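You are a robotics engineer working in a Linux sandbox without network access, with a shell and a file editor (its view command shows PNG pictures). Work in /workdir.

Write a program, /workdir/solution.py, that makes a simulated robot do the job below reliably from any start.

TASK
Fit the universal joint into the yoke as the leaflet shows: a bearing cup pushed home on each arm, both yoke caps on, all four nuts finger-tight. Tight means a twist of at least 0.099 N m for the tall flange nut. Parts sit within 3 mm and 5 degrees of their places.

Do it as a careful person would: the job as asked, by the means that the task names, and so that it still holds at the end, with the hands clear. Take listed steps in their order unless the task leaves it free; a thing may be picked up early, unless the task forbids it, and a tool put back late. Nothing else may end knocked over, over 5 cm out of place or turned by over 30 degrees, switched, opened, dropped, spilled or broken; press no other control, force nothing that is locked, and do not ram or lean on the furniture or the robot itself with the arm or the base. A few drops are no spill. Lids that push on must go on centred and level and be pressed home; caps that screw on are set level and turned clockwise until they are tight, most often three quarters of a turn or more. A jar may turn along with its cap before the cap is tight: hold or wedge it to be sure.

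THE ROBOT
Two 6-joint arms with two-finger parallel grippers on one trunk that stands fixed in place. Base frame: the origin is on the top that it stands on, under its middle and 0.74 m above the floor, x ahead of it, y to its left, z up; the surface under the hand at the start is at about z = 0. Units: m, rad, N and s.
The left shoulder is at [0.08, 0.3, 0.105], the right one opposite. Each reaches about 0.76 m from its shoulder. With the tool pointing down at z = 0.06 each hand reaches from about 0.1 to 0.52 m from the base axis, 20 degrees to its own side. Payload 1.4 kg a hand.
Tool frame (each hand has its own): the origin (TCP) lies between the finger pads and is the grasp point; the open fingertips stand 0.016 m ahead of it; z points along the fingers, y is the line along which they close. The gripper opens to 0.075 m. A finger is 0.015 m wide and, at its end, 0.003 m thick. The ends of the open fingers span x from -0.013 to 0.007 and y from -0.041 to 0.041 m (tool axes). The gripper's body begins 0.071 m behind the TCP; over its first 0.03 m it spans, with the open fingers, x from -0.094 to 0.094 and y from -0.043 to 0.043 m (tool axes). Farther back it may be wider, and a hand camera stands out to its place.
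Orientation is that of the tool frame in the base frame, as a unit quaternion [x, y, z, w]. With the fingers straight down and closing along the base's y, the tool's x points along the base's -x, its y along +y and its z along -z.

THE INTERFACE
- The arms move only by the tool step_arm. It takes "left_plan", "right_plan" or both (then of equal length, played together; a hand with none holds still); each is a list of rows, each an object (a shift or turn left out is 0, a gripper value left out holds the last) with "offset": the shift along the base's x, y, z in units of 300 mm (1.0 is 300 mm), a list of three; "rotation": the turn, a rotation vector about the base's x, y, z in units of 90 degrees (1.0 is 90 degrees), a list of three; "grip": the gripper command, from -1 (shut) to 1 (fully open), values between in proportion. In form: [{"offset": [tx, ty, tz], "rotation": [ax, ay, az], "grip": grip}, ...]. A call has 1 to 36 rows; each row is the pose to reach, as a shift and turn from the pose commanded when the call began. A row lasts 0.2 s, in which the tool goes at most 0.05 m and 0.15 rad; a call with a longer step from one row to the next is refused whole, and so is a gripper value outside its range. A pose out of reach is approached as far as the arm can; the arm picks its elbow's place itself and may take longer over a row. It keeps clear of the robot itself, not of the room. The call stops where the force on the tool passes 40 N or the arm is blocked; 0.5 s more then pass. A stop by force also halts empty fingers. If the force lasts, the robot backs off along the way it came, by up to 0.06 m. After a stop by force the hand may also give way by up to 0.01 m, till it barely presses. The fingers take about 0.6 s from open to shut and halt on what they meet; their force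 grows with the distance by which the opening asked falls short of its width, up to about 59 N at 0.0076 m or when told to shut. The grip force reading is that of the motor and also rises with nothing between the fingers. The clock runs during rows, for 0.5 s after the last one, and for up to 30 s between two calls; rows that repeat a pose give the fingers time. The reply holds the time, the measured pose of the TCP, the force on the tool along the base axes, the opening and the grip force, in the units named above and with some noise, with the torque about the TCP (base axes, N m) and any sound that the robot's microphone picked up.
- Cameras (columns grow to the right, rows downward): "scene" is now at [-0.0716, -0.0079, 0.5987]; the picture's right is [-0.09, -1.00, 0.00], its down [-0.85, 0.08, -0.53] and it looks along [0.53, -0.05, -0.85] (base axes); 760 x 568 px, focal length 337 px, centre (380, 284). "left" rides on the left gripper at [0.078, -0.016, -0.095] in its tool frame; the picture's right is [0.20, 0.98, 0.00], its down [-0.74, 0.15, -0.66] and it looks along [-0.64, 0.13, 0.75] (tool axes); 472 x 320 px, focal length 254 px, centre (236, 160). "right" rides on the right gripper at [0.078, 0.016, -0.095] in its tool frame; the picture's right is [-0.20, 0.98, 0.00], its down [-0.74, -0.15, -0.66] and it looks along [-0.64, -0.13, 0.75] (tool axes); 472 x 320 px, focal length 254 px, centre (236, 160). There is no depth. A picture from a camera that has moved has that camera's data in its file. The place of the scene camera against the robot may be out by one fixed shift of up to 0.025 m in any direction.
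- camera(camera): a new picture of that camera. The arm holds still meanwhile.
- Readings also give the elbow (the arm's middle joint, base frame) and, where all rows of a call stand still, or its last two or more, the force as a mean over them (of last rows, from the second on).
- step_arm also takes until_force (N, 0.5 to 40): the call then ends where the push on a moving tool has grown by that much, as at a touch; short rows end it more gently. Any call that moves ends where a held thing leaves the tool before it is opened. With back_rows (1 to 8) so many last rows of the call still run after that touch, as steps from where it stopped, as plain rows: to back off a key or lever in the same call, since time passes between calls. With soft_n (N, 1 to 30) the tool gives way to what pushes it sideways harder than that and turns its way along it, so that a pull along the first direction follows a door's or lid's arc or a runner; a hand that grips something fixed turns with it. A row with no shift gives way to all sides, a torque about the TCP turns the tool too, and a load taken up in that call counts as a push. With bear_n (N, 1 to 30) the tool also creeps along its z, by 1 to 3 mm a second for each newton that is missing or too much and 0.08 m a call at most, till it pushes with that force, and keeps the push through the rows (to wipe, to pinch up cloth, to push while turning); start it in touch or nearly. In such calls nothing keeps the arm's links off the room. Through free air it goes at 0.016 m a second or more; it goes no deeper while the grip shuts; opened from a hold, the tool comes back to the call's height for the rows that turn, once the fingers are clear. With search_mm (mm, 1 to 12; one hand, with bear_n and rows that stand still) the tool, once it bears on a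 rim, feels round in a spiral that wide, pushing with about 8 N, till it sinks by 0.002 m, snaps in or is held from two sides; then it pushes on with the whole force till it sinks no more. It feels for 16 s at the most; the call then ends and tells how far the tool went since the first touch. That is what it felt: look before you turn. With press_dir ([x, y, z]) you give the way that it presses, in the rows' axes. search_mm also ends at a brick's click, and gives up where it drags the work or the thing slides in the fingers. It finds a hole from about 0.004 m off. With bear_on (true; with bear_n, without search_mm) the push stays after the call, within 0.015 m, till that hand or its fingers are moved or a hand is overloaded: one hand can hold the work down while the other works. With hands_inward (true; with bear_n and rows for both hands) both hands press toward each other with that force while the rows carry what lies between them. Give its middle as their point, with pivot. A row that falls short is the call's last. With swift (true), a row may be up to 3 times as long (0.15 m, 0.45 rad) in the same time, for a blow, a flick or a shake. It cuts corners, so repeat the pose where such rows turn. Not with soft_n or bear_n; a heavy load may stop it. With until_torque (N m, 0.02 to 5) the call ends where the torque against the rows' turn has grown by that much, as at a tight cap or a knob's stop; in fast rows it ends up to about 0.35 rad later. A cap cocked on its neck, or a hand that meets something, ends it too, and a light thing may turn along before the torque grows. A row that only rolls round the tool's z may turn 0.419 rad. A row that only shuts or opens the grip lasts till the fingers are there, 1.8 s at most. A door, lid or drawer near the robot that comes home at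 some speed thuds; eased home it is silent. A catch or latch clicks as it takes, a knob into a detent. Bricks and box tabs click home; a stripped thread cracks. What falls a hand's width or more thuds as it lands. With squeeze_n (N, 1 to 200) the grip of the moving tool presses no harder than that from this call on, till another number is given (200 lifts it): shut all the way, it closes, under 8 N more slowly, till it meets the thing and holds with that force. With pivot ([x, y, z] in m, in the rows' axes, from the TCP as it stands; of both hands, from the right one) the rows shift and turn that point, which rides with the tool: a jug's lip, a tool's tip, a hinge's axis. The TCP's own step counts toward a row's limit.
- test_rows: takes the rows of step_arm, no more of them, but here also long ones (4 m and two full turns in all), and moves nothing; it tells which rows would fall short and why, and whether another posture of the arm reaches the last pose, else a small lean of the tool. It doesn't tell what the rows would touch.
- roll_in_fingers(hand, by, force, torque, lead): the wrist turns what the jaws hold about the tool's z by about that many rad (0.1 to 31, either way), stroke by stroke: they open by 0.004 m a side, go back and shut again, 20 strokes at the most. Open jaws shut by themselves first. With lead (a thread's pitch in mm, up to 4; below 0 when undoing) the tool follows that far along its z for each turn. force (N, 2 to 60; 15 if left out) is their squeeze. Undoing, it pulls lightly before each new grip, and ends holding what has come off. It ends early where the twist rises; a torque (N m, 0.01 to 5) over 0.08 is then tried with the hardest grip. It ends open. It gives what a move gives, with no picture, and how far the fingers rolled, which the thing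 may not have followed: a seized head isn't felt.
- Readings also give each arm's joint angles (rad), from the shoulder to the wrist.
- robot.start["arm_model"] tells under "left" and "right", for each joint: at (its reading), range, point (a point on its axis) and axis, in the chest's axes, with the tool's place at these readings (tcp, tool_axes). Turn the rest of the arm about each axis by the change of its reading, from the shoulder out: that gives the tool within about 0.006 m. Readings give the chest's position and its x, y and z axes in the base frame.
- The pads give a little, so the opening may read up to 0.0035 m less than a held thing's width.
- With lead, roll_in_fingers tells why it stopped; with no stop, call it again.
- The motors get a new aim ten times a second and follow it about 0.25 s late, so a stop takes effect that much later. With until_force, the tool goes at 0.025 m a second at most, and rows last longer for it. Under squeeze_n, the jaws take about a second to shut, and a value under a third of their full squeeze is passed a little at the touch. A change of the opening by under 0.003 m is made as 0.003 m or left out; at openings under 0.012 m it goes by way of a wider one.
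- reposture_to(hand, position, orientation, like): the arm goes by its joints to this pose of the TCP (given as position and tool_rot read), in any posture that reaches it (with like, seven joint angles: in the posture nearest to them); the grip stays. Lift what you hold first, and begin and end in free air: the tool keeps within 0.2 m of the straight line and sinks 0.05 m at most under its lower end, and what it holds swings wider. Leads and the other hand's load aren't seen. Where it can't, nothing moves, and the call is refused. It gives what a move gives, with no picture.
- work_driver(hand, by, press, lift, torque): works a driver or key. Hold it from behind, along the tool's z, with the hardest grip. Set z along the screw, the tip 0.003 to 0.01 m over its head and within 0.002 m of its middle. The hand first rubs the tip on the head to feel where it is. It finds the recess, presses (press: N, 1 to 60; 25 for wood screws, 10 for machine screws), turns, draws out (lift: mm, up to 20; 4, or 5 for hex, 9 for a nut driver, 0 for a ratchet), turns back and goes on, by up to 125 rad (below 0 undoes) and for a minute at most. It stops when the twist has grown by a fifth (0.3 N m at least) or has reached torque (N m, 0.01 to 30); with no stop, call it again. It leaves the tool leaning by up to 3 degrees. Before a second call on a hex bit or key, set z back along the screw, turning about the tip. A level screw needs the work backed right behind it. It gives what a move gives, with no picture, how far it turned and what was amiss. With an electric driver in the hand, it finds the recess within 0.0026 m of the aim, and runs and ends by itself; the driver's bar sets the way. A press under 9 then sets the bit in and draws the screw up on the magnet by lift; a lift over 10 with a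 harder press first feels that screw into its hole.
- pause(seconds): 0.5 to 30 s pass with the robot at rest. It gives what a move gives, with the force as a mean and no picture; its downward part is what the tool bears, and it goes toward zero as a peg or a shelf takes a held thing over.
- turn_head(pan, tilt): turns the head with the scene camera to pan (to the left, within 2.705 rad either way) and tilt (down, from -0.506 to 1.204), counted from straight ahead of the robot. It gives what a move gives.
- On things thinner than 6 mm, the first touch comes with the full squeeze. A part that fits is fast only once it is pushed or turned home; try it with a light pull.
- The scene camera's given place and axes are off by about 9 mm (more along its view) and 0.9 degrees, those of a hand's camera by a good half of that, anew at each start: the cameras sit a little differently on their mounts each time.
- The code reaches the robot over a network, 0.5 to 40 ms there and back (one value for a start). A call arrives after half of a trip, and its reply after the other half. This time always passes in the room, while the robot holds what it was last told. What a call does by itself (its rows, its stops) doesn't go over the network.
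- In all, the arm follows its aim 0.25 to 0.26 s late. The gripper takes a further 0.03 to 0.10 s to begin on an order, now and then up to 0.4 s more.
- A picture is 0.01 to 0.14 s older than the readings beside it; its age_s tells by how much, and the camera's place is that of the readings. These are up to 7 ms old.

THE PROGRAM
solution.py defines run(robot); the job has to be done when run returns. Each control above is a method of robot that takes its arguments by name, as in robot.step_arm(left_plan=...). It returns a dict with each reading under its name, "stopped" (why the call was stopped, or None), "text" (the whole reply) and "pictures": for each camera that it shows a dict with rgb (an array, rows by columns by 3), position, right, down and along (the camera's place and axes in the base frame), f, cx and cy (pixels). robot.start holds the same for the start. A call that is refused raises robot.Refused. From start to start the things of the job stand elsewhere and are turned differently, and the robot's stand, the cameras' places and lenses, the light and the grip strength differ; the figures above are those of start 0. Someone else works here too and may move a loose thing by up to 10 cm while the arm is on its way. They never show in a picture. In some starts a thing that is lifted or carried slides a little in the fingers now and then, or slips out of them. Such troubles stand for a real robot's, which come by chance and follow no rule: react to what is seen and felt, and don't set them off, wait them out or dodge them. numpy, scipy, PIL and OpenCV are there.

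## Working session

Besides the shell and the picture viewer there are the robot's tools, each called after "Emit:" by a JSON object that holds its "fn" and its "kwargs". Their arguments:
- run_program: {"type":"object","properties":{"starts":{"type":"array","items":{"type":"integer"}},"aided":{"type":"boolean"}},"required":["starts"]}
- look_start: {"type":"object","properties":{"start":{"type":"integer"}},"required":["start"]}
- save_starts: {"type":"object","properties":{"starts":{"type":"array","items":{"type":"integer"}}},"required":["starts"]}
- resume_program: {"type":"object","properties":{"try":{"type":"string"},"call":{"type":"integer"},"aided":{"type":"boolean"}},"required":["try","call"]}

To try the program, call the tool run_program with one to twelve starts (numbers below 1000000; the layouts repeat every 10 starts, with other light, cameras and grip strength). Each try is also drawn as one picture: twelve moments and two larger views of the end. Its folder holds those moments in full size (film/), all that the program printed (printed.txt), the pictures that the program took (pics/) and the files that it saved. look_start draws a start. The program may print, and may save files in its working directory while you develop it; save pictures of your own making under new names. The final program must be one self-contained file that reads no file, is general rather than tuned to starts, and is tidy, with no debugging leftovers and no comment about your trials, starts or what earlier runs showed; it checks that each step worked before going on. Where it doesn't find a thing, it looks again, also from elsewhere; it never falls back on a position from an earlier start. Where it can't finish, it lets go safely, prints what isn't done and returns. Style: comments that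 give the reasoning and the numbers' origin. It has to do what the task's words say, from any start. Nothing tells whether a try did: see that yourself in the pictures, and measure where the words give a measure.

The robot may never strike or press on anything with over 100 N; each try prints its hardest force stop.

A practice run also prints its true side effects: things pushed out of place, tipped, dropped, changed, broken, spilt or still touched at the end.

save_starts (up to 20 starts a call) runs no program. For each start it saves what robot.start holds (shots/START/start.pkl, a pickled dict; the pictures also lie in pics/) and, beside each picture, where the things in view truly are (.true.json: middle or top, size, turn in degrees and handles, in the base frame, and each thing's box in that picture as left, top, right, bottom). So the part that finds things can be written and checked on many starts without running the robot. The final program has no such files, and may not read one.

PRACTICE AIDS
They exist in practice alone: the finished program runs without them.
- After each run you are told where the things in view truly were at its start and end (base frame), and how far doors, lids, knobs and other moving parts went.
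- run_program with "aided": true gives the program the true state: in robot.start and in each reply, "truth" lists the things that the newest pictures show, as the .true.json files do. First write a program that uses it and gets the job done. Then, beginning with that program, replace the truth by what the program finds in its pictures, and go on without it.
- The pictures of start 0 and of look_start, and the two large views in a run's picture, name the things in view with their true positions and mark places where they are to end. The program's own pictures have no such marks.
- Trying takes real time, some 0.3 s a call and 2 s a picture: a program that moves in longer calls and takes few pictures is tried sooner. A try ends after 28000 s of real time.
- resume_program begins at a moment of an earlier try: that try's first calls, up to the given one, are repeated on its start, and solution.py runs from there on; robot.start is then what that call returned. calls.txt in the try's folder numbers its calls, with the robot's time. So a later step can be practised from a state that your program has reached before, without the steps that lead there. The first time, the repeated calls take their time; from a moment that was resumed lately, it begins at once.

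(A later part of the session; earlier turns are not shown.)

View /workdir/v/a.png

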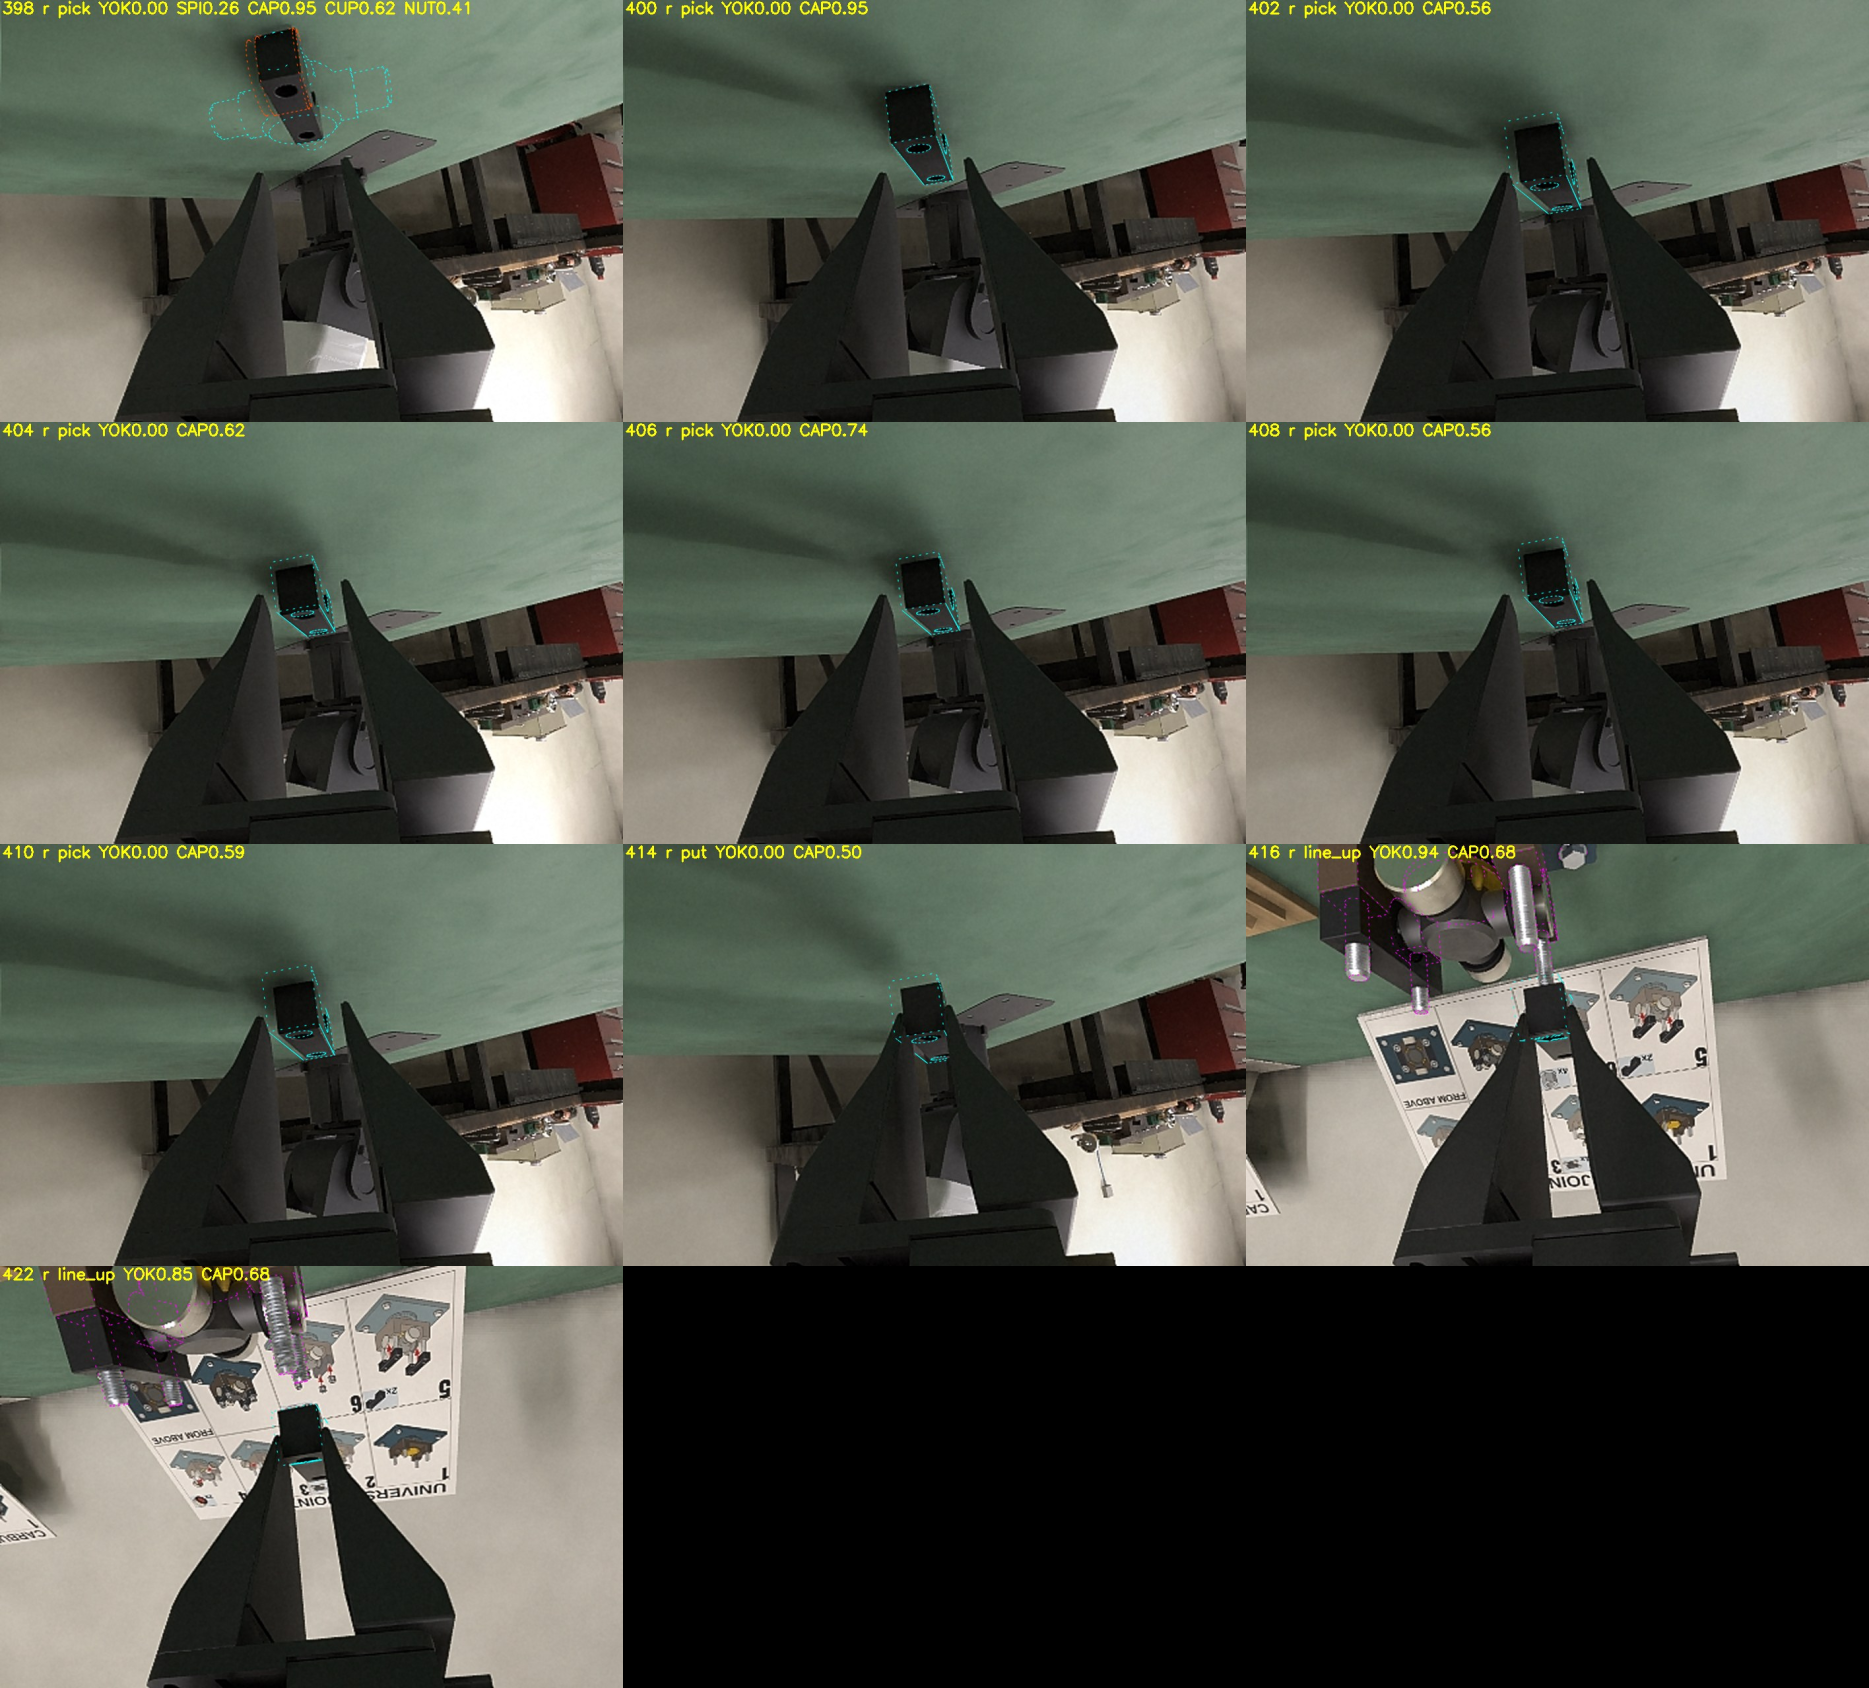

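```bash
cd /workdir && wc -l src/*.py && cat src/job.py
```

```text
   308 src/arm.py
   274 src/bench.py
   141 src/dbg.py
    28 src/draw.py
   190 src/geo.py
   448 src/job.py
   113 src/kinds.py
   183 src/parts.py
   288 src/plan.py
   192 src/scout.py
   239 src/vision.py
  2404 total


# ---------------------------------------------------------------- the job

NUT_HOME = 91.5 * MM        # the height of a nut's middle when it is down on the cap
PITCH = 1.25 * MM           # of the M8 studs
TIGHT = 0.15                # N m at which a stroke stops: half as much again as the task asks


def plan_of_work(yoke):
    """The leaflet's steps: the spider, the cups in the saddles, the free cups, the caps, the nuts crosswise."""
    centre, circling, sideways = yoke @ AXIS, [1.5 * EX, 1.5 * EY], [2.7 * EY, 0 * EZ]
    yield Goal("the spider", SPIDERS, centre, EZ, lead=15, catch=2, shorts=[0], sway=circling)
    for k, arm in zip((0, 2, 1, 3), ("first saddle", "second saddle", "first free arm", "second free arm")):
        seat = centre @ spin(k * 90 * DEG * EZ) @ lying_at(32.3 * MM * EX, math.pi)
        catch, shorts = (8, [0, 3, 6]) if k % 2 else (11, [0, 3, 6, 9])
        yield Goal(f"the cup of the {arm}", CUPS, seat, -EX, lead=20, catch=catch, shorts=shorts, sway=sideways)
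    for side, name in ((1, "first"), (-1, "second")):
        seat = centre @ lying_at(np.array([side * STUD_X, 0, CAP_HEIGHT / 2]) * MM, math.pi / 2)
        yield Goal(f"the {name} cap", CAPS, seat, EZ, lead=35, catch=12, shorts=[0, 3, 6], sway=circling)
    for a, b, name in ((1, 1, "first"), (-1, -1, "second"), (1, -1, "third"), (-1, 1, "fourth")):
        seat = yoke @ pose(np.array([a * STUD_X, b * STUD_Y, STUD_TOP + 2]) * MM)      # where its thread takes
        yield Goal(f"the {name} nut", NUTS, seat, EZ, lead=8, catch=2.5, shorts=[0], sway=circling)


def in_pads(planned, place):
    """Between the pads a part can only slide and turn in their plane."""
    return nudged(planned, gap(planned, place) * [1, 0, 1, 0, 1, 0])


def apart(A, B, lever):
    """How far two poses differ, with a turn counted at the end of a lever."""
    return size(gap(A, B) * [1, 1, 1, lever, lever, lever])


class Fitter(Scout):
    """Brings the parts to their places."""

    def __init__(self, robot):
        super().__init__(robot)
        self.goals, self.steps, self.goal, self.planner = [], [], None, None
        self.hint = None        # near where the next part is to be looked for
        self.taken = None       # the pose in the hand that the held part was meant to have
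        self.misfits = 0        # how often it would not go in

    # ---- measuring

    @property
    def seat(self):
        """A cup's place follows the spider, which has a millimetre of play; in a saddle it follows half way."""
        goal, spider = self.goal, self.goals[0]
        if goal.kind is not CUPS:
            return goal.seat
        on_arm = spider.thing.place @ inverse(spider.seat) @ goal.seat
        in_saddle = abs(goal.seat[:3, 0] @ self.bench.yoke[:3, 0]) > 0.5
        place = goal.seat[:3, 3] + (on_arm - goal.seat)[:3, 3] * [1, 1, 0] * (0.5 if in_saddle else 1.0) + 0.3 * MM * EZ
        return pose(place, goal.seat[:3, :3] if in_saddle else lying_at(place, heading(on_arm[:3, 0]))[:3, :3])

    @property
    def way_out(self):
        return self.seat[:3, :3] @ self.goal.way_out

    def standing_out(self, place):
        return float((place - self.seat)[:3, 3] @ self.way_out)

    def follow_spider(self, picture):
        spider = self.goals[0]
        if self.goal.kind is CUPS and picture.tied:
            match = picture.fit(single(SPIDER), spider.thing.place, spider.seat, belief([1, 1, 0.3], [0.5, 0.5, 3]),
                                self.bench.assembly(spider.thing) + self.carried(picture))
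            if match.share > 0.45 and match.count > 50:
                spider.thing.place = match.place

    def measure(self, picture, distances):
        """The pose of a part that is on its way in, about so far from its seat; None if it isn't there."""
        goal, seat, along = self.goal, self.seat, np.abs(self.goal.way_out)
        pieces, others = single(goal.kind.shape), self.bench.assembly(goal.thing)
        firmness = belief(0.7 + 3 * along, 2 + 10 * along * (goal.kind is NUTS), seat[:3, :3])
        turns = (-20, 0, 20) if goal.kind is NUTS else (0,)
        starts = [seat @ pose(goal.way_out * distance) @ spin(angle * DEG * EZ) for distance in distances for angle in turns]
        matches = [picture.fit(pieces, start, start, firmness, others, reaches=(3, 2, 2))
                   for _, start in picture.search(pieces, starts, 2, others)[:3]]
        match = max(matches, key=lambda one: one.share, default=None)
        if match is None or match.count < 30:
            return None
        score = picture.slide(picture.template(pieces, match.place, others), 0)[0]
        merit = match.share - picture.shows_through(goal.kind.shape, match.place, others) + 2 * score
        return match.place if merit > 0.45 else None

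    def check(self):
        """Look where the part truly is; gives how far it stands out. One that is not there is to be found anew."""
        goal, point, self.visits = self.goal, self.seat[:3, 3], []
        lowest = NUT_HOME - point[2] if goal.kind is NUTS else 0
        for _ in range(4):
            picture = self.visit(point + 0.012 * EZ, goal.thing, self.way_out)
            if picture is None or not picture.tied:
                continue
            self.follow_spider(picture)
            place = self.measure(picture, np.arange(lowest, goal.lead, 1.5 * MM))
            if place is not None:
                goal.thing.place = place
                return self.standing_out(place)
        self.bench.fitted.remove(goal.thing)
        goal.thing, goal.pushes = None, 0
        self.lose_track(point)
        raise Trouble(f"{goal.name} is not in its place")

    def lose_track(self, point):
        self.hint = point * [1, 1, 0]
        self.bench.loose = [thing for thing in self.bench.loose if size((thing.place[:3, 3] - point)[:2]) > 0.02]
        self.bench.forget(point, 0.14)      # someone may have moved it by 0.1 m

    def confirm(self, picture, thing):
        """From over a part it shows best which way round it lies."""
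        seen = self.bench.identify(picture, thing.place[:3, 3])
        if seen is None or size((seen.place - thing.place)[:2, 3]) > 0.015:
            return
        if seen.kind is not thing.kind or min(apart(thing.place, seen.place @ S, 0.03) for S in seen.kind.symmetries) > 0.025:
            self.bench.loose.remove(thing)
            self.bench.enter(seen)
            raise Trouble(f"the {thing.kind.name} does not lie as it seemed to")

    def relocate(self, picture, thing, radius):
        """A loose part's pose as this picture has it, if it lies within so many metres of where it was."""
        merit, match = self.bench.locate(picture, thing.kind, thing.place, radius)
        if merit < 0.85:
            self.lose_track(thing.place[:3, 3])
            self.bench.chart(picture)
            raise Trouble(f"the {thing.kind.name} is no longer where it was")
        thing.place = settled(match.place, thing.place)
        return match.place

    def watch(self):
        """A picture with a part in the hand: is it still there, and has it slid?"""
        hand, held = self.busy, self.held
        picture = self.look(hand)
        if hand.width < 0.006:
            self.note_loss(picture.tool @ held.place)
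            raise Trouble(f"the {held.kind.name} has slipped out of the fingers")
        pieces, others, axes = single(held.kind.shape), self.bench.assembly(), picture.tool[:3, :3]
        expected, firmness = picture.tool @ in_pads(self.taken, held.place), belief([1.5, 0.3, 1.5], [0.7, 1.5, 0.7], axes)
        match = picture.fit(pieces, expected, expected, firmness, others)
        if match.share < 0.7:
            starts = [nudged(expected, np.r_[axes[:, 2] * z, axes[:, 1] * angle * DEG])
                      for z in (-0.004, 0, 0.004, 0.008) for angle in range(-60, 61, 10)]
            for _, start in picture.search(pieces, starts, 10, others, level=False)[:4]:
                start = picture.tool @ in_pads(self.taken, inverse(picture.tool) @ start)
                other = picture.fit(pieces, start, start, firmness, others)
                match = other if other.share > match.share + 0.08 else match
        if match.share > 0.3:
            held.place = inverse(picture.tool) @ match.place
        self.follow_spider(picture)
        return picture

    def note_loss(self, place):
        """A part that is lost close to its seat may have stayed in it."""
        kind, self.held = self.held.kind, None
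        offset = (place - self.seat)[:3, 3]
        if size(np.cross(offset, self.way_out)) < 0.006 and size(offset) < self.goal.lead + 0.012:
            self.goal.thing = Thing(kind, self.seat)
            self.bench.fitted.append(self.goal.thing)
        else:
            self.lose_track(place[:3, 3])

    # ---- taking

    def withdraw(self, hand, distance=0.025):
        """Out along the fingers as far as the arm lets it, and a little up."""
        place = hand.chain.tool(hand.aimed())
        for share in (1, 0.5):
            away = pose(0.003 * EZ) @ place @ pose(-share * distance * EZ)
            if hand.margin(hand.chain.solve(away)) > 0:
                hand.glide(away, pressing=True, rest=1)
                return

    def pick(self):
        thing = self.find(self.goal.kind, self.hint)
        choice = self.planner.pick(thing)
        hand, planned = choice.hand, thing.place
        if not np.isfinite(choice.cost):
            self.lose_track(thing.place[:3, 3])
            raise Trouble(f"there is no way to take the {thing.kind.name}")
        if not hand.calibrated:
            self.planner = None
            return self.calibrate(hand)
        self.go(hand, HOVER @ thing.place @ choice.grasp, min(choice.width + SPARE, OPENING))
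        picture = self.look(hand)
        self.confirm(picture, thing)
        place = self.relocate(picture, thing, 0.02)
        if apart(planned, place, 0.03) > 0.009:
            return self.bench.clear_round(thing)        # the grasp is to be chosen anew
        for height in (0.012, 0, 0, 0, 0, 0):
            if hand.glide(pose(height * EZ) @ place @ choice.grasp, pace=0.01):
                self.withdraw(hand)
                raise Trouble("the fingers met something")
            place = self.relocate(self.look(hand), thing, 0.004)
            miss = (inverse(hand.place) @ place @ choice.grasp)[:3, 3]
            if size(miss * [1, 0.4, 1]) < 0.9 * MM:     # along y the pads centre the part
                break
        self.grip(hand, thing, choice.width)
        self.taken, self.misfits = inverse(choice.grasp), 0
        self.held = Thing(thing.kind, in_pads(self.taken, inverse(hand.place) @ place))
        self.bench.loose.remove(thing)
        hand.glide(HOVER @ hand.place, pace=0.008)

    def grip(self, hand, thing, width):
        """At 30 N the pads give by 0.3 to 1 mm. A wider reading means that they hold more, such as a cup's cradle."""
        hand.open_to(0, squeeze_n=30)
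        if not -3.5 * MM < hand.width - width < (0 if thing.kind is CUPS else 2.2 * MM):
            hand.open_to(min(width + SPARE, OPENING))
            self.withdraw(hand)
            raise Trouble(f"the fingers did not close on the {thing.kind.name} as they should")
        if thing.kind is not NUTS:
            hand.open_to(0, squeeze_n=50)

    # ---- putting

    def let_go(self, spare):
        """The wrist is soft and would spring up, so first the part's weight is handed over to what it rests on."""
        hand = self.busy
        hand.press(hand.place, -self.held.kind.weight * EZ)
        thing, self.held = Thing(self.held.kind, hand.place @ self.held.place), None
        hand.open_to(min(hand.width + spare + MM, OPENING))
        self.withdraw(hand)
        return thing

    def put(self, aside=False):
        """A part that twice would not go in is put down, to be looked at and taken anew."""
        self.watch()
        choice = self.planner.put(self.busy, inverse(self.held.place), self.busy.width + MM, aside or self.misfits > 1)
        if not np.isfinite(choice.cost):
            raise Trouble(f"there is no way to put the {self.held.kind.name} anywhere")
        (self.put_down if choice.short is None else self.insert)(choice)

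    def has_slid(self, planned):
        return apart(planned, self.held.place, 0.025) > 0.003

    def put_down(self, choice):
        hand, planned = self.busy, self.held.place
        self.go(hand, HOVER @ choice.place @ inverse(planned))
        self.watch()
        if self.has_slid(planned):
            return
        lowest = carry(choice.place, self.held.kind.shape.corners)[:, 2].min()
        for height in (0.006, -1.5 * MM):       # a little into the bench, so that it is sure to be down
            hand.glide(pose((height - lowest) * EZ) @ choice.place @ inverse(self.held.place), pace=0.008)
        thing = self.let_go(SPARE)
        thing.place = thing.kind.at_rest(thing.place)
        self.bench.enter(thing)
        self.hint = thing.place[:3, 3]

    def holding(self, choice, distance, aside):
        """The tool's pose with the part so far out of its seat, and a little aside."""
        return pose(self.way_out * distance + aside) @ self.seat @ choice.place @ inverse(self.held.place)

    def insert(self, choice):
        """Line the part up just outside its place and work it in. If it stays on a rim, try a millimetre aside."""
        goal, hand, planned = self.goal, self.busy, self.held.place
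        self.go(hand, self.holding(choice, goal.lead + 0.008, 0))
        for aside in np.vstack([np.zeros(3), circle((0, 0, 0), self.way_out, MM, 4, arc=(-135, 225))]) + 0.7 * MM * EZ:
            if not self.line_up(choice, aside, planned):
                return
            if self.work_in(choice, aside) < goal.catch:
                goal.thing = self.let_go(SLACK)
                goal.thing.place = goal.thing.place @ inverse(choice.place)
                return self.bench.fitted.append(goal.thing)
            hand.glide(self.holding(choice, goal.lead + 0.007, aside), pace=0.008, pressing=True)
        self.misfits += 1
        raise Trouble(f"{goal.name} does not go in")

    def line_up(self, choice, aside, planned):
        """By sight, and along the way in, so that the joints' friction acts as it will later. False if the part slid."""
        tied = self.watch().tied
        for distance in (0.004, 0.002, 0, 0, 0):
            if self.has_slid(planned):
                return False
            self.busy.glide(self.holding(choice, self.goal.lead + distance, aside), pace=0.008)
            picture = self.watch()
            tied |= picture.tied
            miss = gap(picture.tool @ self.held.place, self.holding(choice, self.goal.lead, aside) @ self.held.place)
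            if distance == 0 and size(np.cross(miss[:3], self.way_out)) < 0.7 * MM and size(np.cross(miss[3:], self.way_out)) < 1.5 * DEG:
                break
        if not tied:
            self.misfits += 1
            raise Trouble("the yoke does not show from here")
        return True

    def work_in(self, choice, aside):
        """Sway the part in, step by step; gives how far it then stands out.

        The wrist yields 2 to 5 mm to a newton, so where the part lags, some force is added.
        """
        goal, out, force = self.goal, self.goal.lead, 0
        for step in range(8):
            target = out - MM if force else max(out - max(6.5 * MM, goal.lead - out), choice.short - 2 * MM)
            sway = goal.sway @ self.seat[:3, :3].T * (1 + force / 8)
            ending = self.busy.press(self.holding(choice, target, aside), -force * self.way_out, sway, pressing=step > 0)
            before, out = out, self.standing_out(self.watch().tool @ self.held.place)
            stuck = before - out < MM if force else out - target > 2.5 * MM
            if ending or out < choice.short + 1.2 * MM or (stuck and (out < goal.catch or force == 4)):
                break
            force += 2 * stuck
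        return out

    # ---- bringing home

    def push(self, force):
        """Push the part in with the tips of the shut fingers."""
        goal, out = self.goal, self.way_out
        face = self.seat @ pose(goal.way_out * (goal.kind.shape.corners @ goal.way_out).max(),
                                turn(np.cross(goal.way_out, EX) * math.pi / 2))
        back = pose(out * (max(self.standing_out(goal.thing.place), 0) + 0.005))
        ends = face @ PUSHES.poses
        best = cheapest(Choice(cost + 0.5 * (hand is not self.busy) + 2 * (not hand.calibrated), hand, place=end)
                        for hand in self.hands
                        for cost, end in zip(self.room.risk(hand, np.array([ends, back @ ends]), 0.0, goal.thing).max(0), ends))
        hand = best.hand
        if not np.isfinite(best.cost):
            raise Trouble(f"the fingers can't get behind {goal.name}")
        if not hand.calibrated:
            return self.calibrate(hand)
        self.go(hand, pose(out * 0.004) @ back @ best.place, 0.0)
        self.look(hand)
        hand.glide(back @ best.place)
        if not hand.glide(best.place, pace=0.003, rest=0, pressing=True):
            hand.press(best.place, -out * force)
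        hand.glide(back @ best.place, pace=0.005, rest=0, pressing=True)
        goal.pushes += 1
        goal.thing.place = self.seat

    def stroke(self, hand, nut):
        """The cost, the start and the length (rad) of the longest clear clockwise stroke from a grip on two flats."""
        upright = pose((FINGER_SKIN[0, 2] - 1.7 * MM) * EZ, hanging(0))     # the tips 1.7 mm below its middle
        angles = np.arange(-12, 36) * 15 * DEG
        tools = np.array([nut.place @ spin(-angle * EZ) @ upright for angle in angles])
        risks = self.room.risk(hand, tools, 0.022, nut)
        return cheapest(Choice(0.3 * risks[first:last + 1].max() + 6 / (last - first), hand, place=tools[first],
                               short=angles[last] - angles[first])
                        for first in range(0, 24, 4) for last in range(first + 3, first + 16))

    def screw(self):
        """Turn the nut down stroke by stroke. It is tight when it is down and twice refuses the torque."""
        goal, nut, refusals = self.goal, self.goal.thing, 0
        nut.place = lying_at([*goal.seat[:2, 3], nut.place[2, 3]], heading(nut.place[:3, 0]))
        hand = min(self.hands, key=lambda hand: self.stroke(hand, nut).cost + (not hand.calibrated))
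        stroke = self.stroke(hand, nut)
        if not np.isfinite(stroke.cost):
            raise Trouble(f"no hand can turn {goal.name}")
        if not hand.calibrated:
            return self.calibrate(hand)
        self.go(hand, pose(0.018 * EZ) @ stroke.place, 0.022)
        heights = []
        for count in range(24):
            picture = self.look(hand)
            match = picture.fit(single(NUT), nut.place, nut.place, belief([0.7, 0.7, 1.5], [1, 1, 10]), self.bench.assembly(nut))
            if match.share > 0.4:
                nut.place = lying_at([*goal.seat[:2, 3], match.place[2, 3]], heading(match.place[:3, 0]))
            heights.append(nut.place[2, 3])
            if refusals >= 2 or (len(heights) > 6 and heights[-6] - heights[-1] < 1.0 * MM):
                break
            stroke = self.stroke(hand, nut)
            near_home = heights[-1] < NUT_HOME + 2 * MM
            hand.glide(stroke.place, pace=0.008)
            if count == 0:
                self.look(hand)
                hand.glide(stroke.place)
            hand.open_to(0, squeeze_n=20)
            before = hand.joints
            sinking = 0.8 * MM + stroke.short / (2 * math.pi) * PITCH
            path = [hand.chain.solve(nudged(stroke.place, -share * np.r_[sinking * EZ, stroke.short * EZ]))
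                    for share in (0.25, 0.5, 0.75, 1, 1)]
            ending = hand.run(path, pressing=True, until_torque=TIGHT, swift=not near_home)
            turned = abs(hand.joints[5] - before[5])
            nut.place = lying_at(nut.place[:3, 3] - turned / (2 * math.pi) * PITCH * EZ, heading(nut.place[:3, 0]) - turned)
            refusals = refusals + 1 if ending and "torque" in ending and (refusals == 0 or turned < 25 * DEG) else 0
            hand.open_to(0.022)
            hand.run([hand.chain.solve(self.stroke(hand, nut).place)] * 2, pressing=True, swift=True)
        self.withdraw(hand, 0.02)
        if refusals < 2 or heights[-1] > NUT_HOME + 1.3 * MM:
            raise Trouble(f"{goal.name} does not go down")
        goal.done = True

    def finish(self):
        goal, out = self.goal, self.check()
        if goal.kind is NUTS:
            self.screw()
        elif out < 1.5 * MM and (goal.pushes or goal.kind is not CUPS):
            goal.done = True
        elif goal.pushes < 5:
            self.push(8 + 4 * goal.pushes)
        else:
            raise DeadEnd(f"{goal.name} does not go home")

    # ---- the whole

    def achieve(self, goal):
        """Each step goes by what is in the hand and in the yoke, so after a trouble the work goes on from there."""
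        self.goal, self.planner, self.hint, self.room.failures = goal, None, self.bench.yoke[:3, 3], []
        goal.done, troubles = False, 0
        for _ in range(70):
            try:
                if goal.thing:
                    self.finish()
                else:
                    self.planner = self.planner or Planner(self.room, goal, self.seat)
                    (self.put if self.held else self.pick)()
                if goal.done:
                    return
            except Trouble as trouble:
                print(f"Working on {goal.name}: {trouble}.")
                troubles, self.planner = troubles + 1, None
                if troubles > 15:
                    break
                if self.errand:
                    self.room.failures.append(self.errand)
        raise DeadEnd(f"{goal.name} takes too many steps")

    def work(self):
        """Work on one cup may shift another, so they are looked at again before the caps hide them, and at the end."""
        if self.bench is None:
            self.survey()
            self.goals = list(plan_of_work(self.bench.yoke))
            self.steps = self.goals[:5] + self.goals[1:4] + self.goals[5:] + self.goals[3:5]
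        while self.steps:
            self.achieve(self.steps[0])
            self.steps.pop(0)

    def leave(self):
        """Put down what is in the hand, and get the hands clear."""
        for _ in range(6):
            try:
                if not self.held:
                    return self.park()
                self.planner = Planner(self.room, self.goal, self.seat)
                self.put(aside=True)
            except Trouble as trouble:
                print(f"Clearing up: {trouble}.")


def run(robot):
    fitter = Fitter(robot)
    try:
        fitter.work()
    except (Trouble, DeadEnd) as trouble:
        print(f"Stopped: {trouble}.")
    fitter.leave()
    missing = [goal.name for goal in fitter.goals if not goal.done] if fitter.goals else ["all of it"]
    print("Not done: " + ", ".join(missing) + "." if missing else "The joint is fitted and the nuts are tight.")
```

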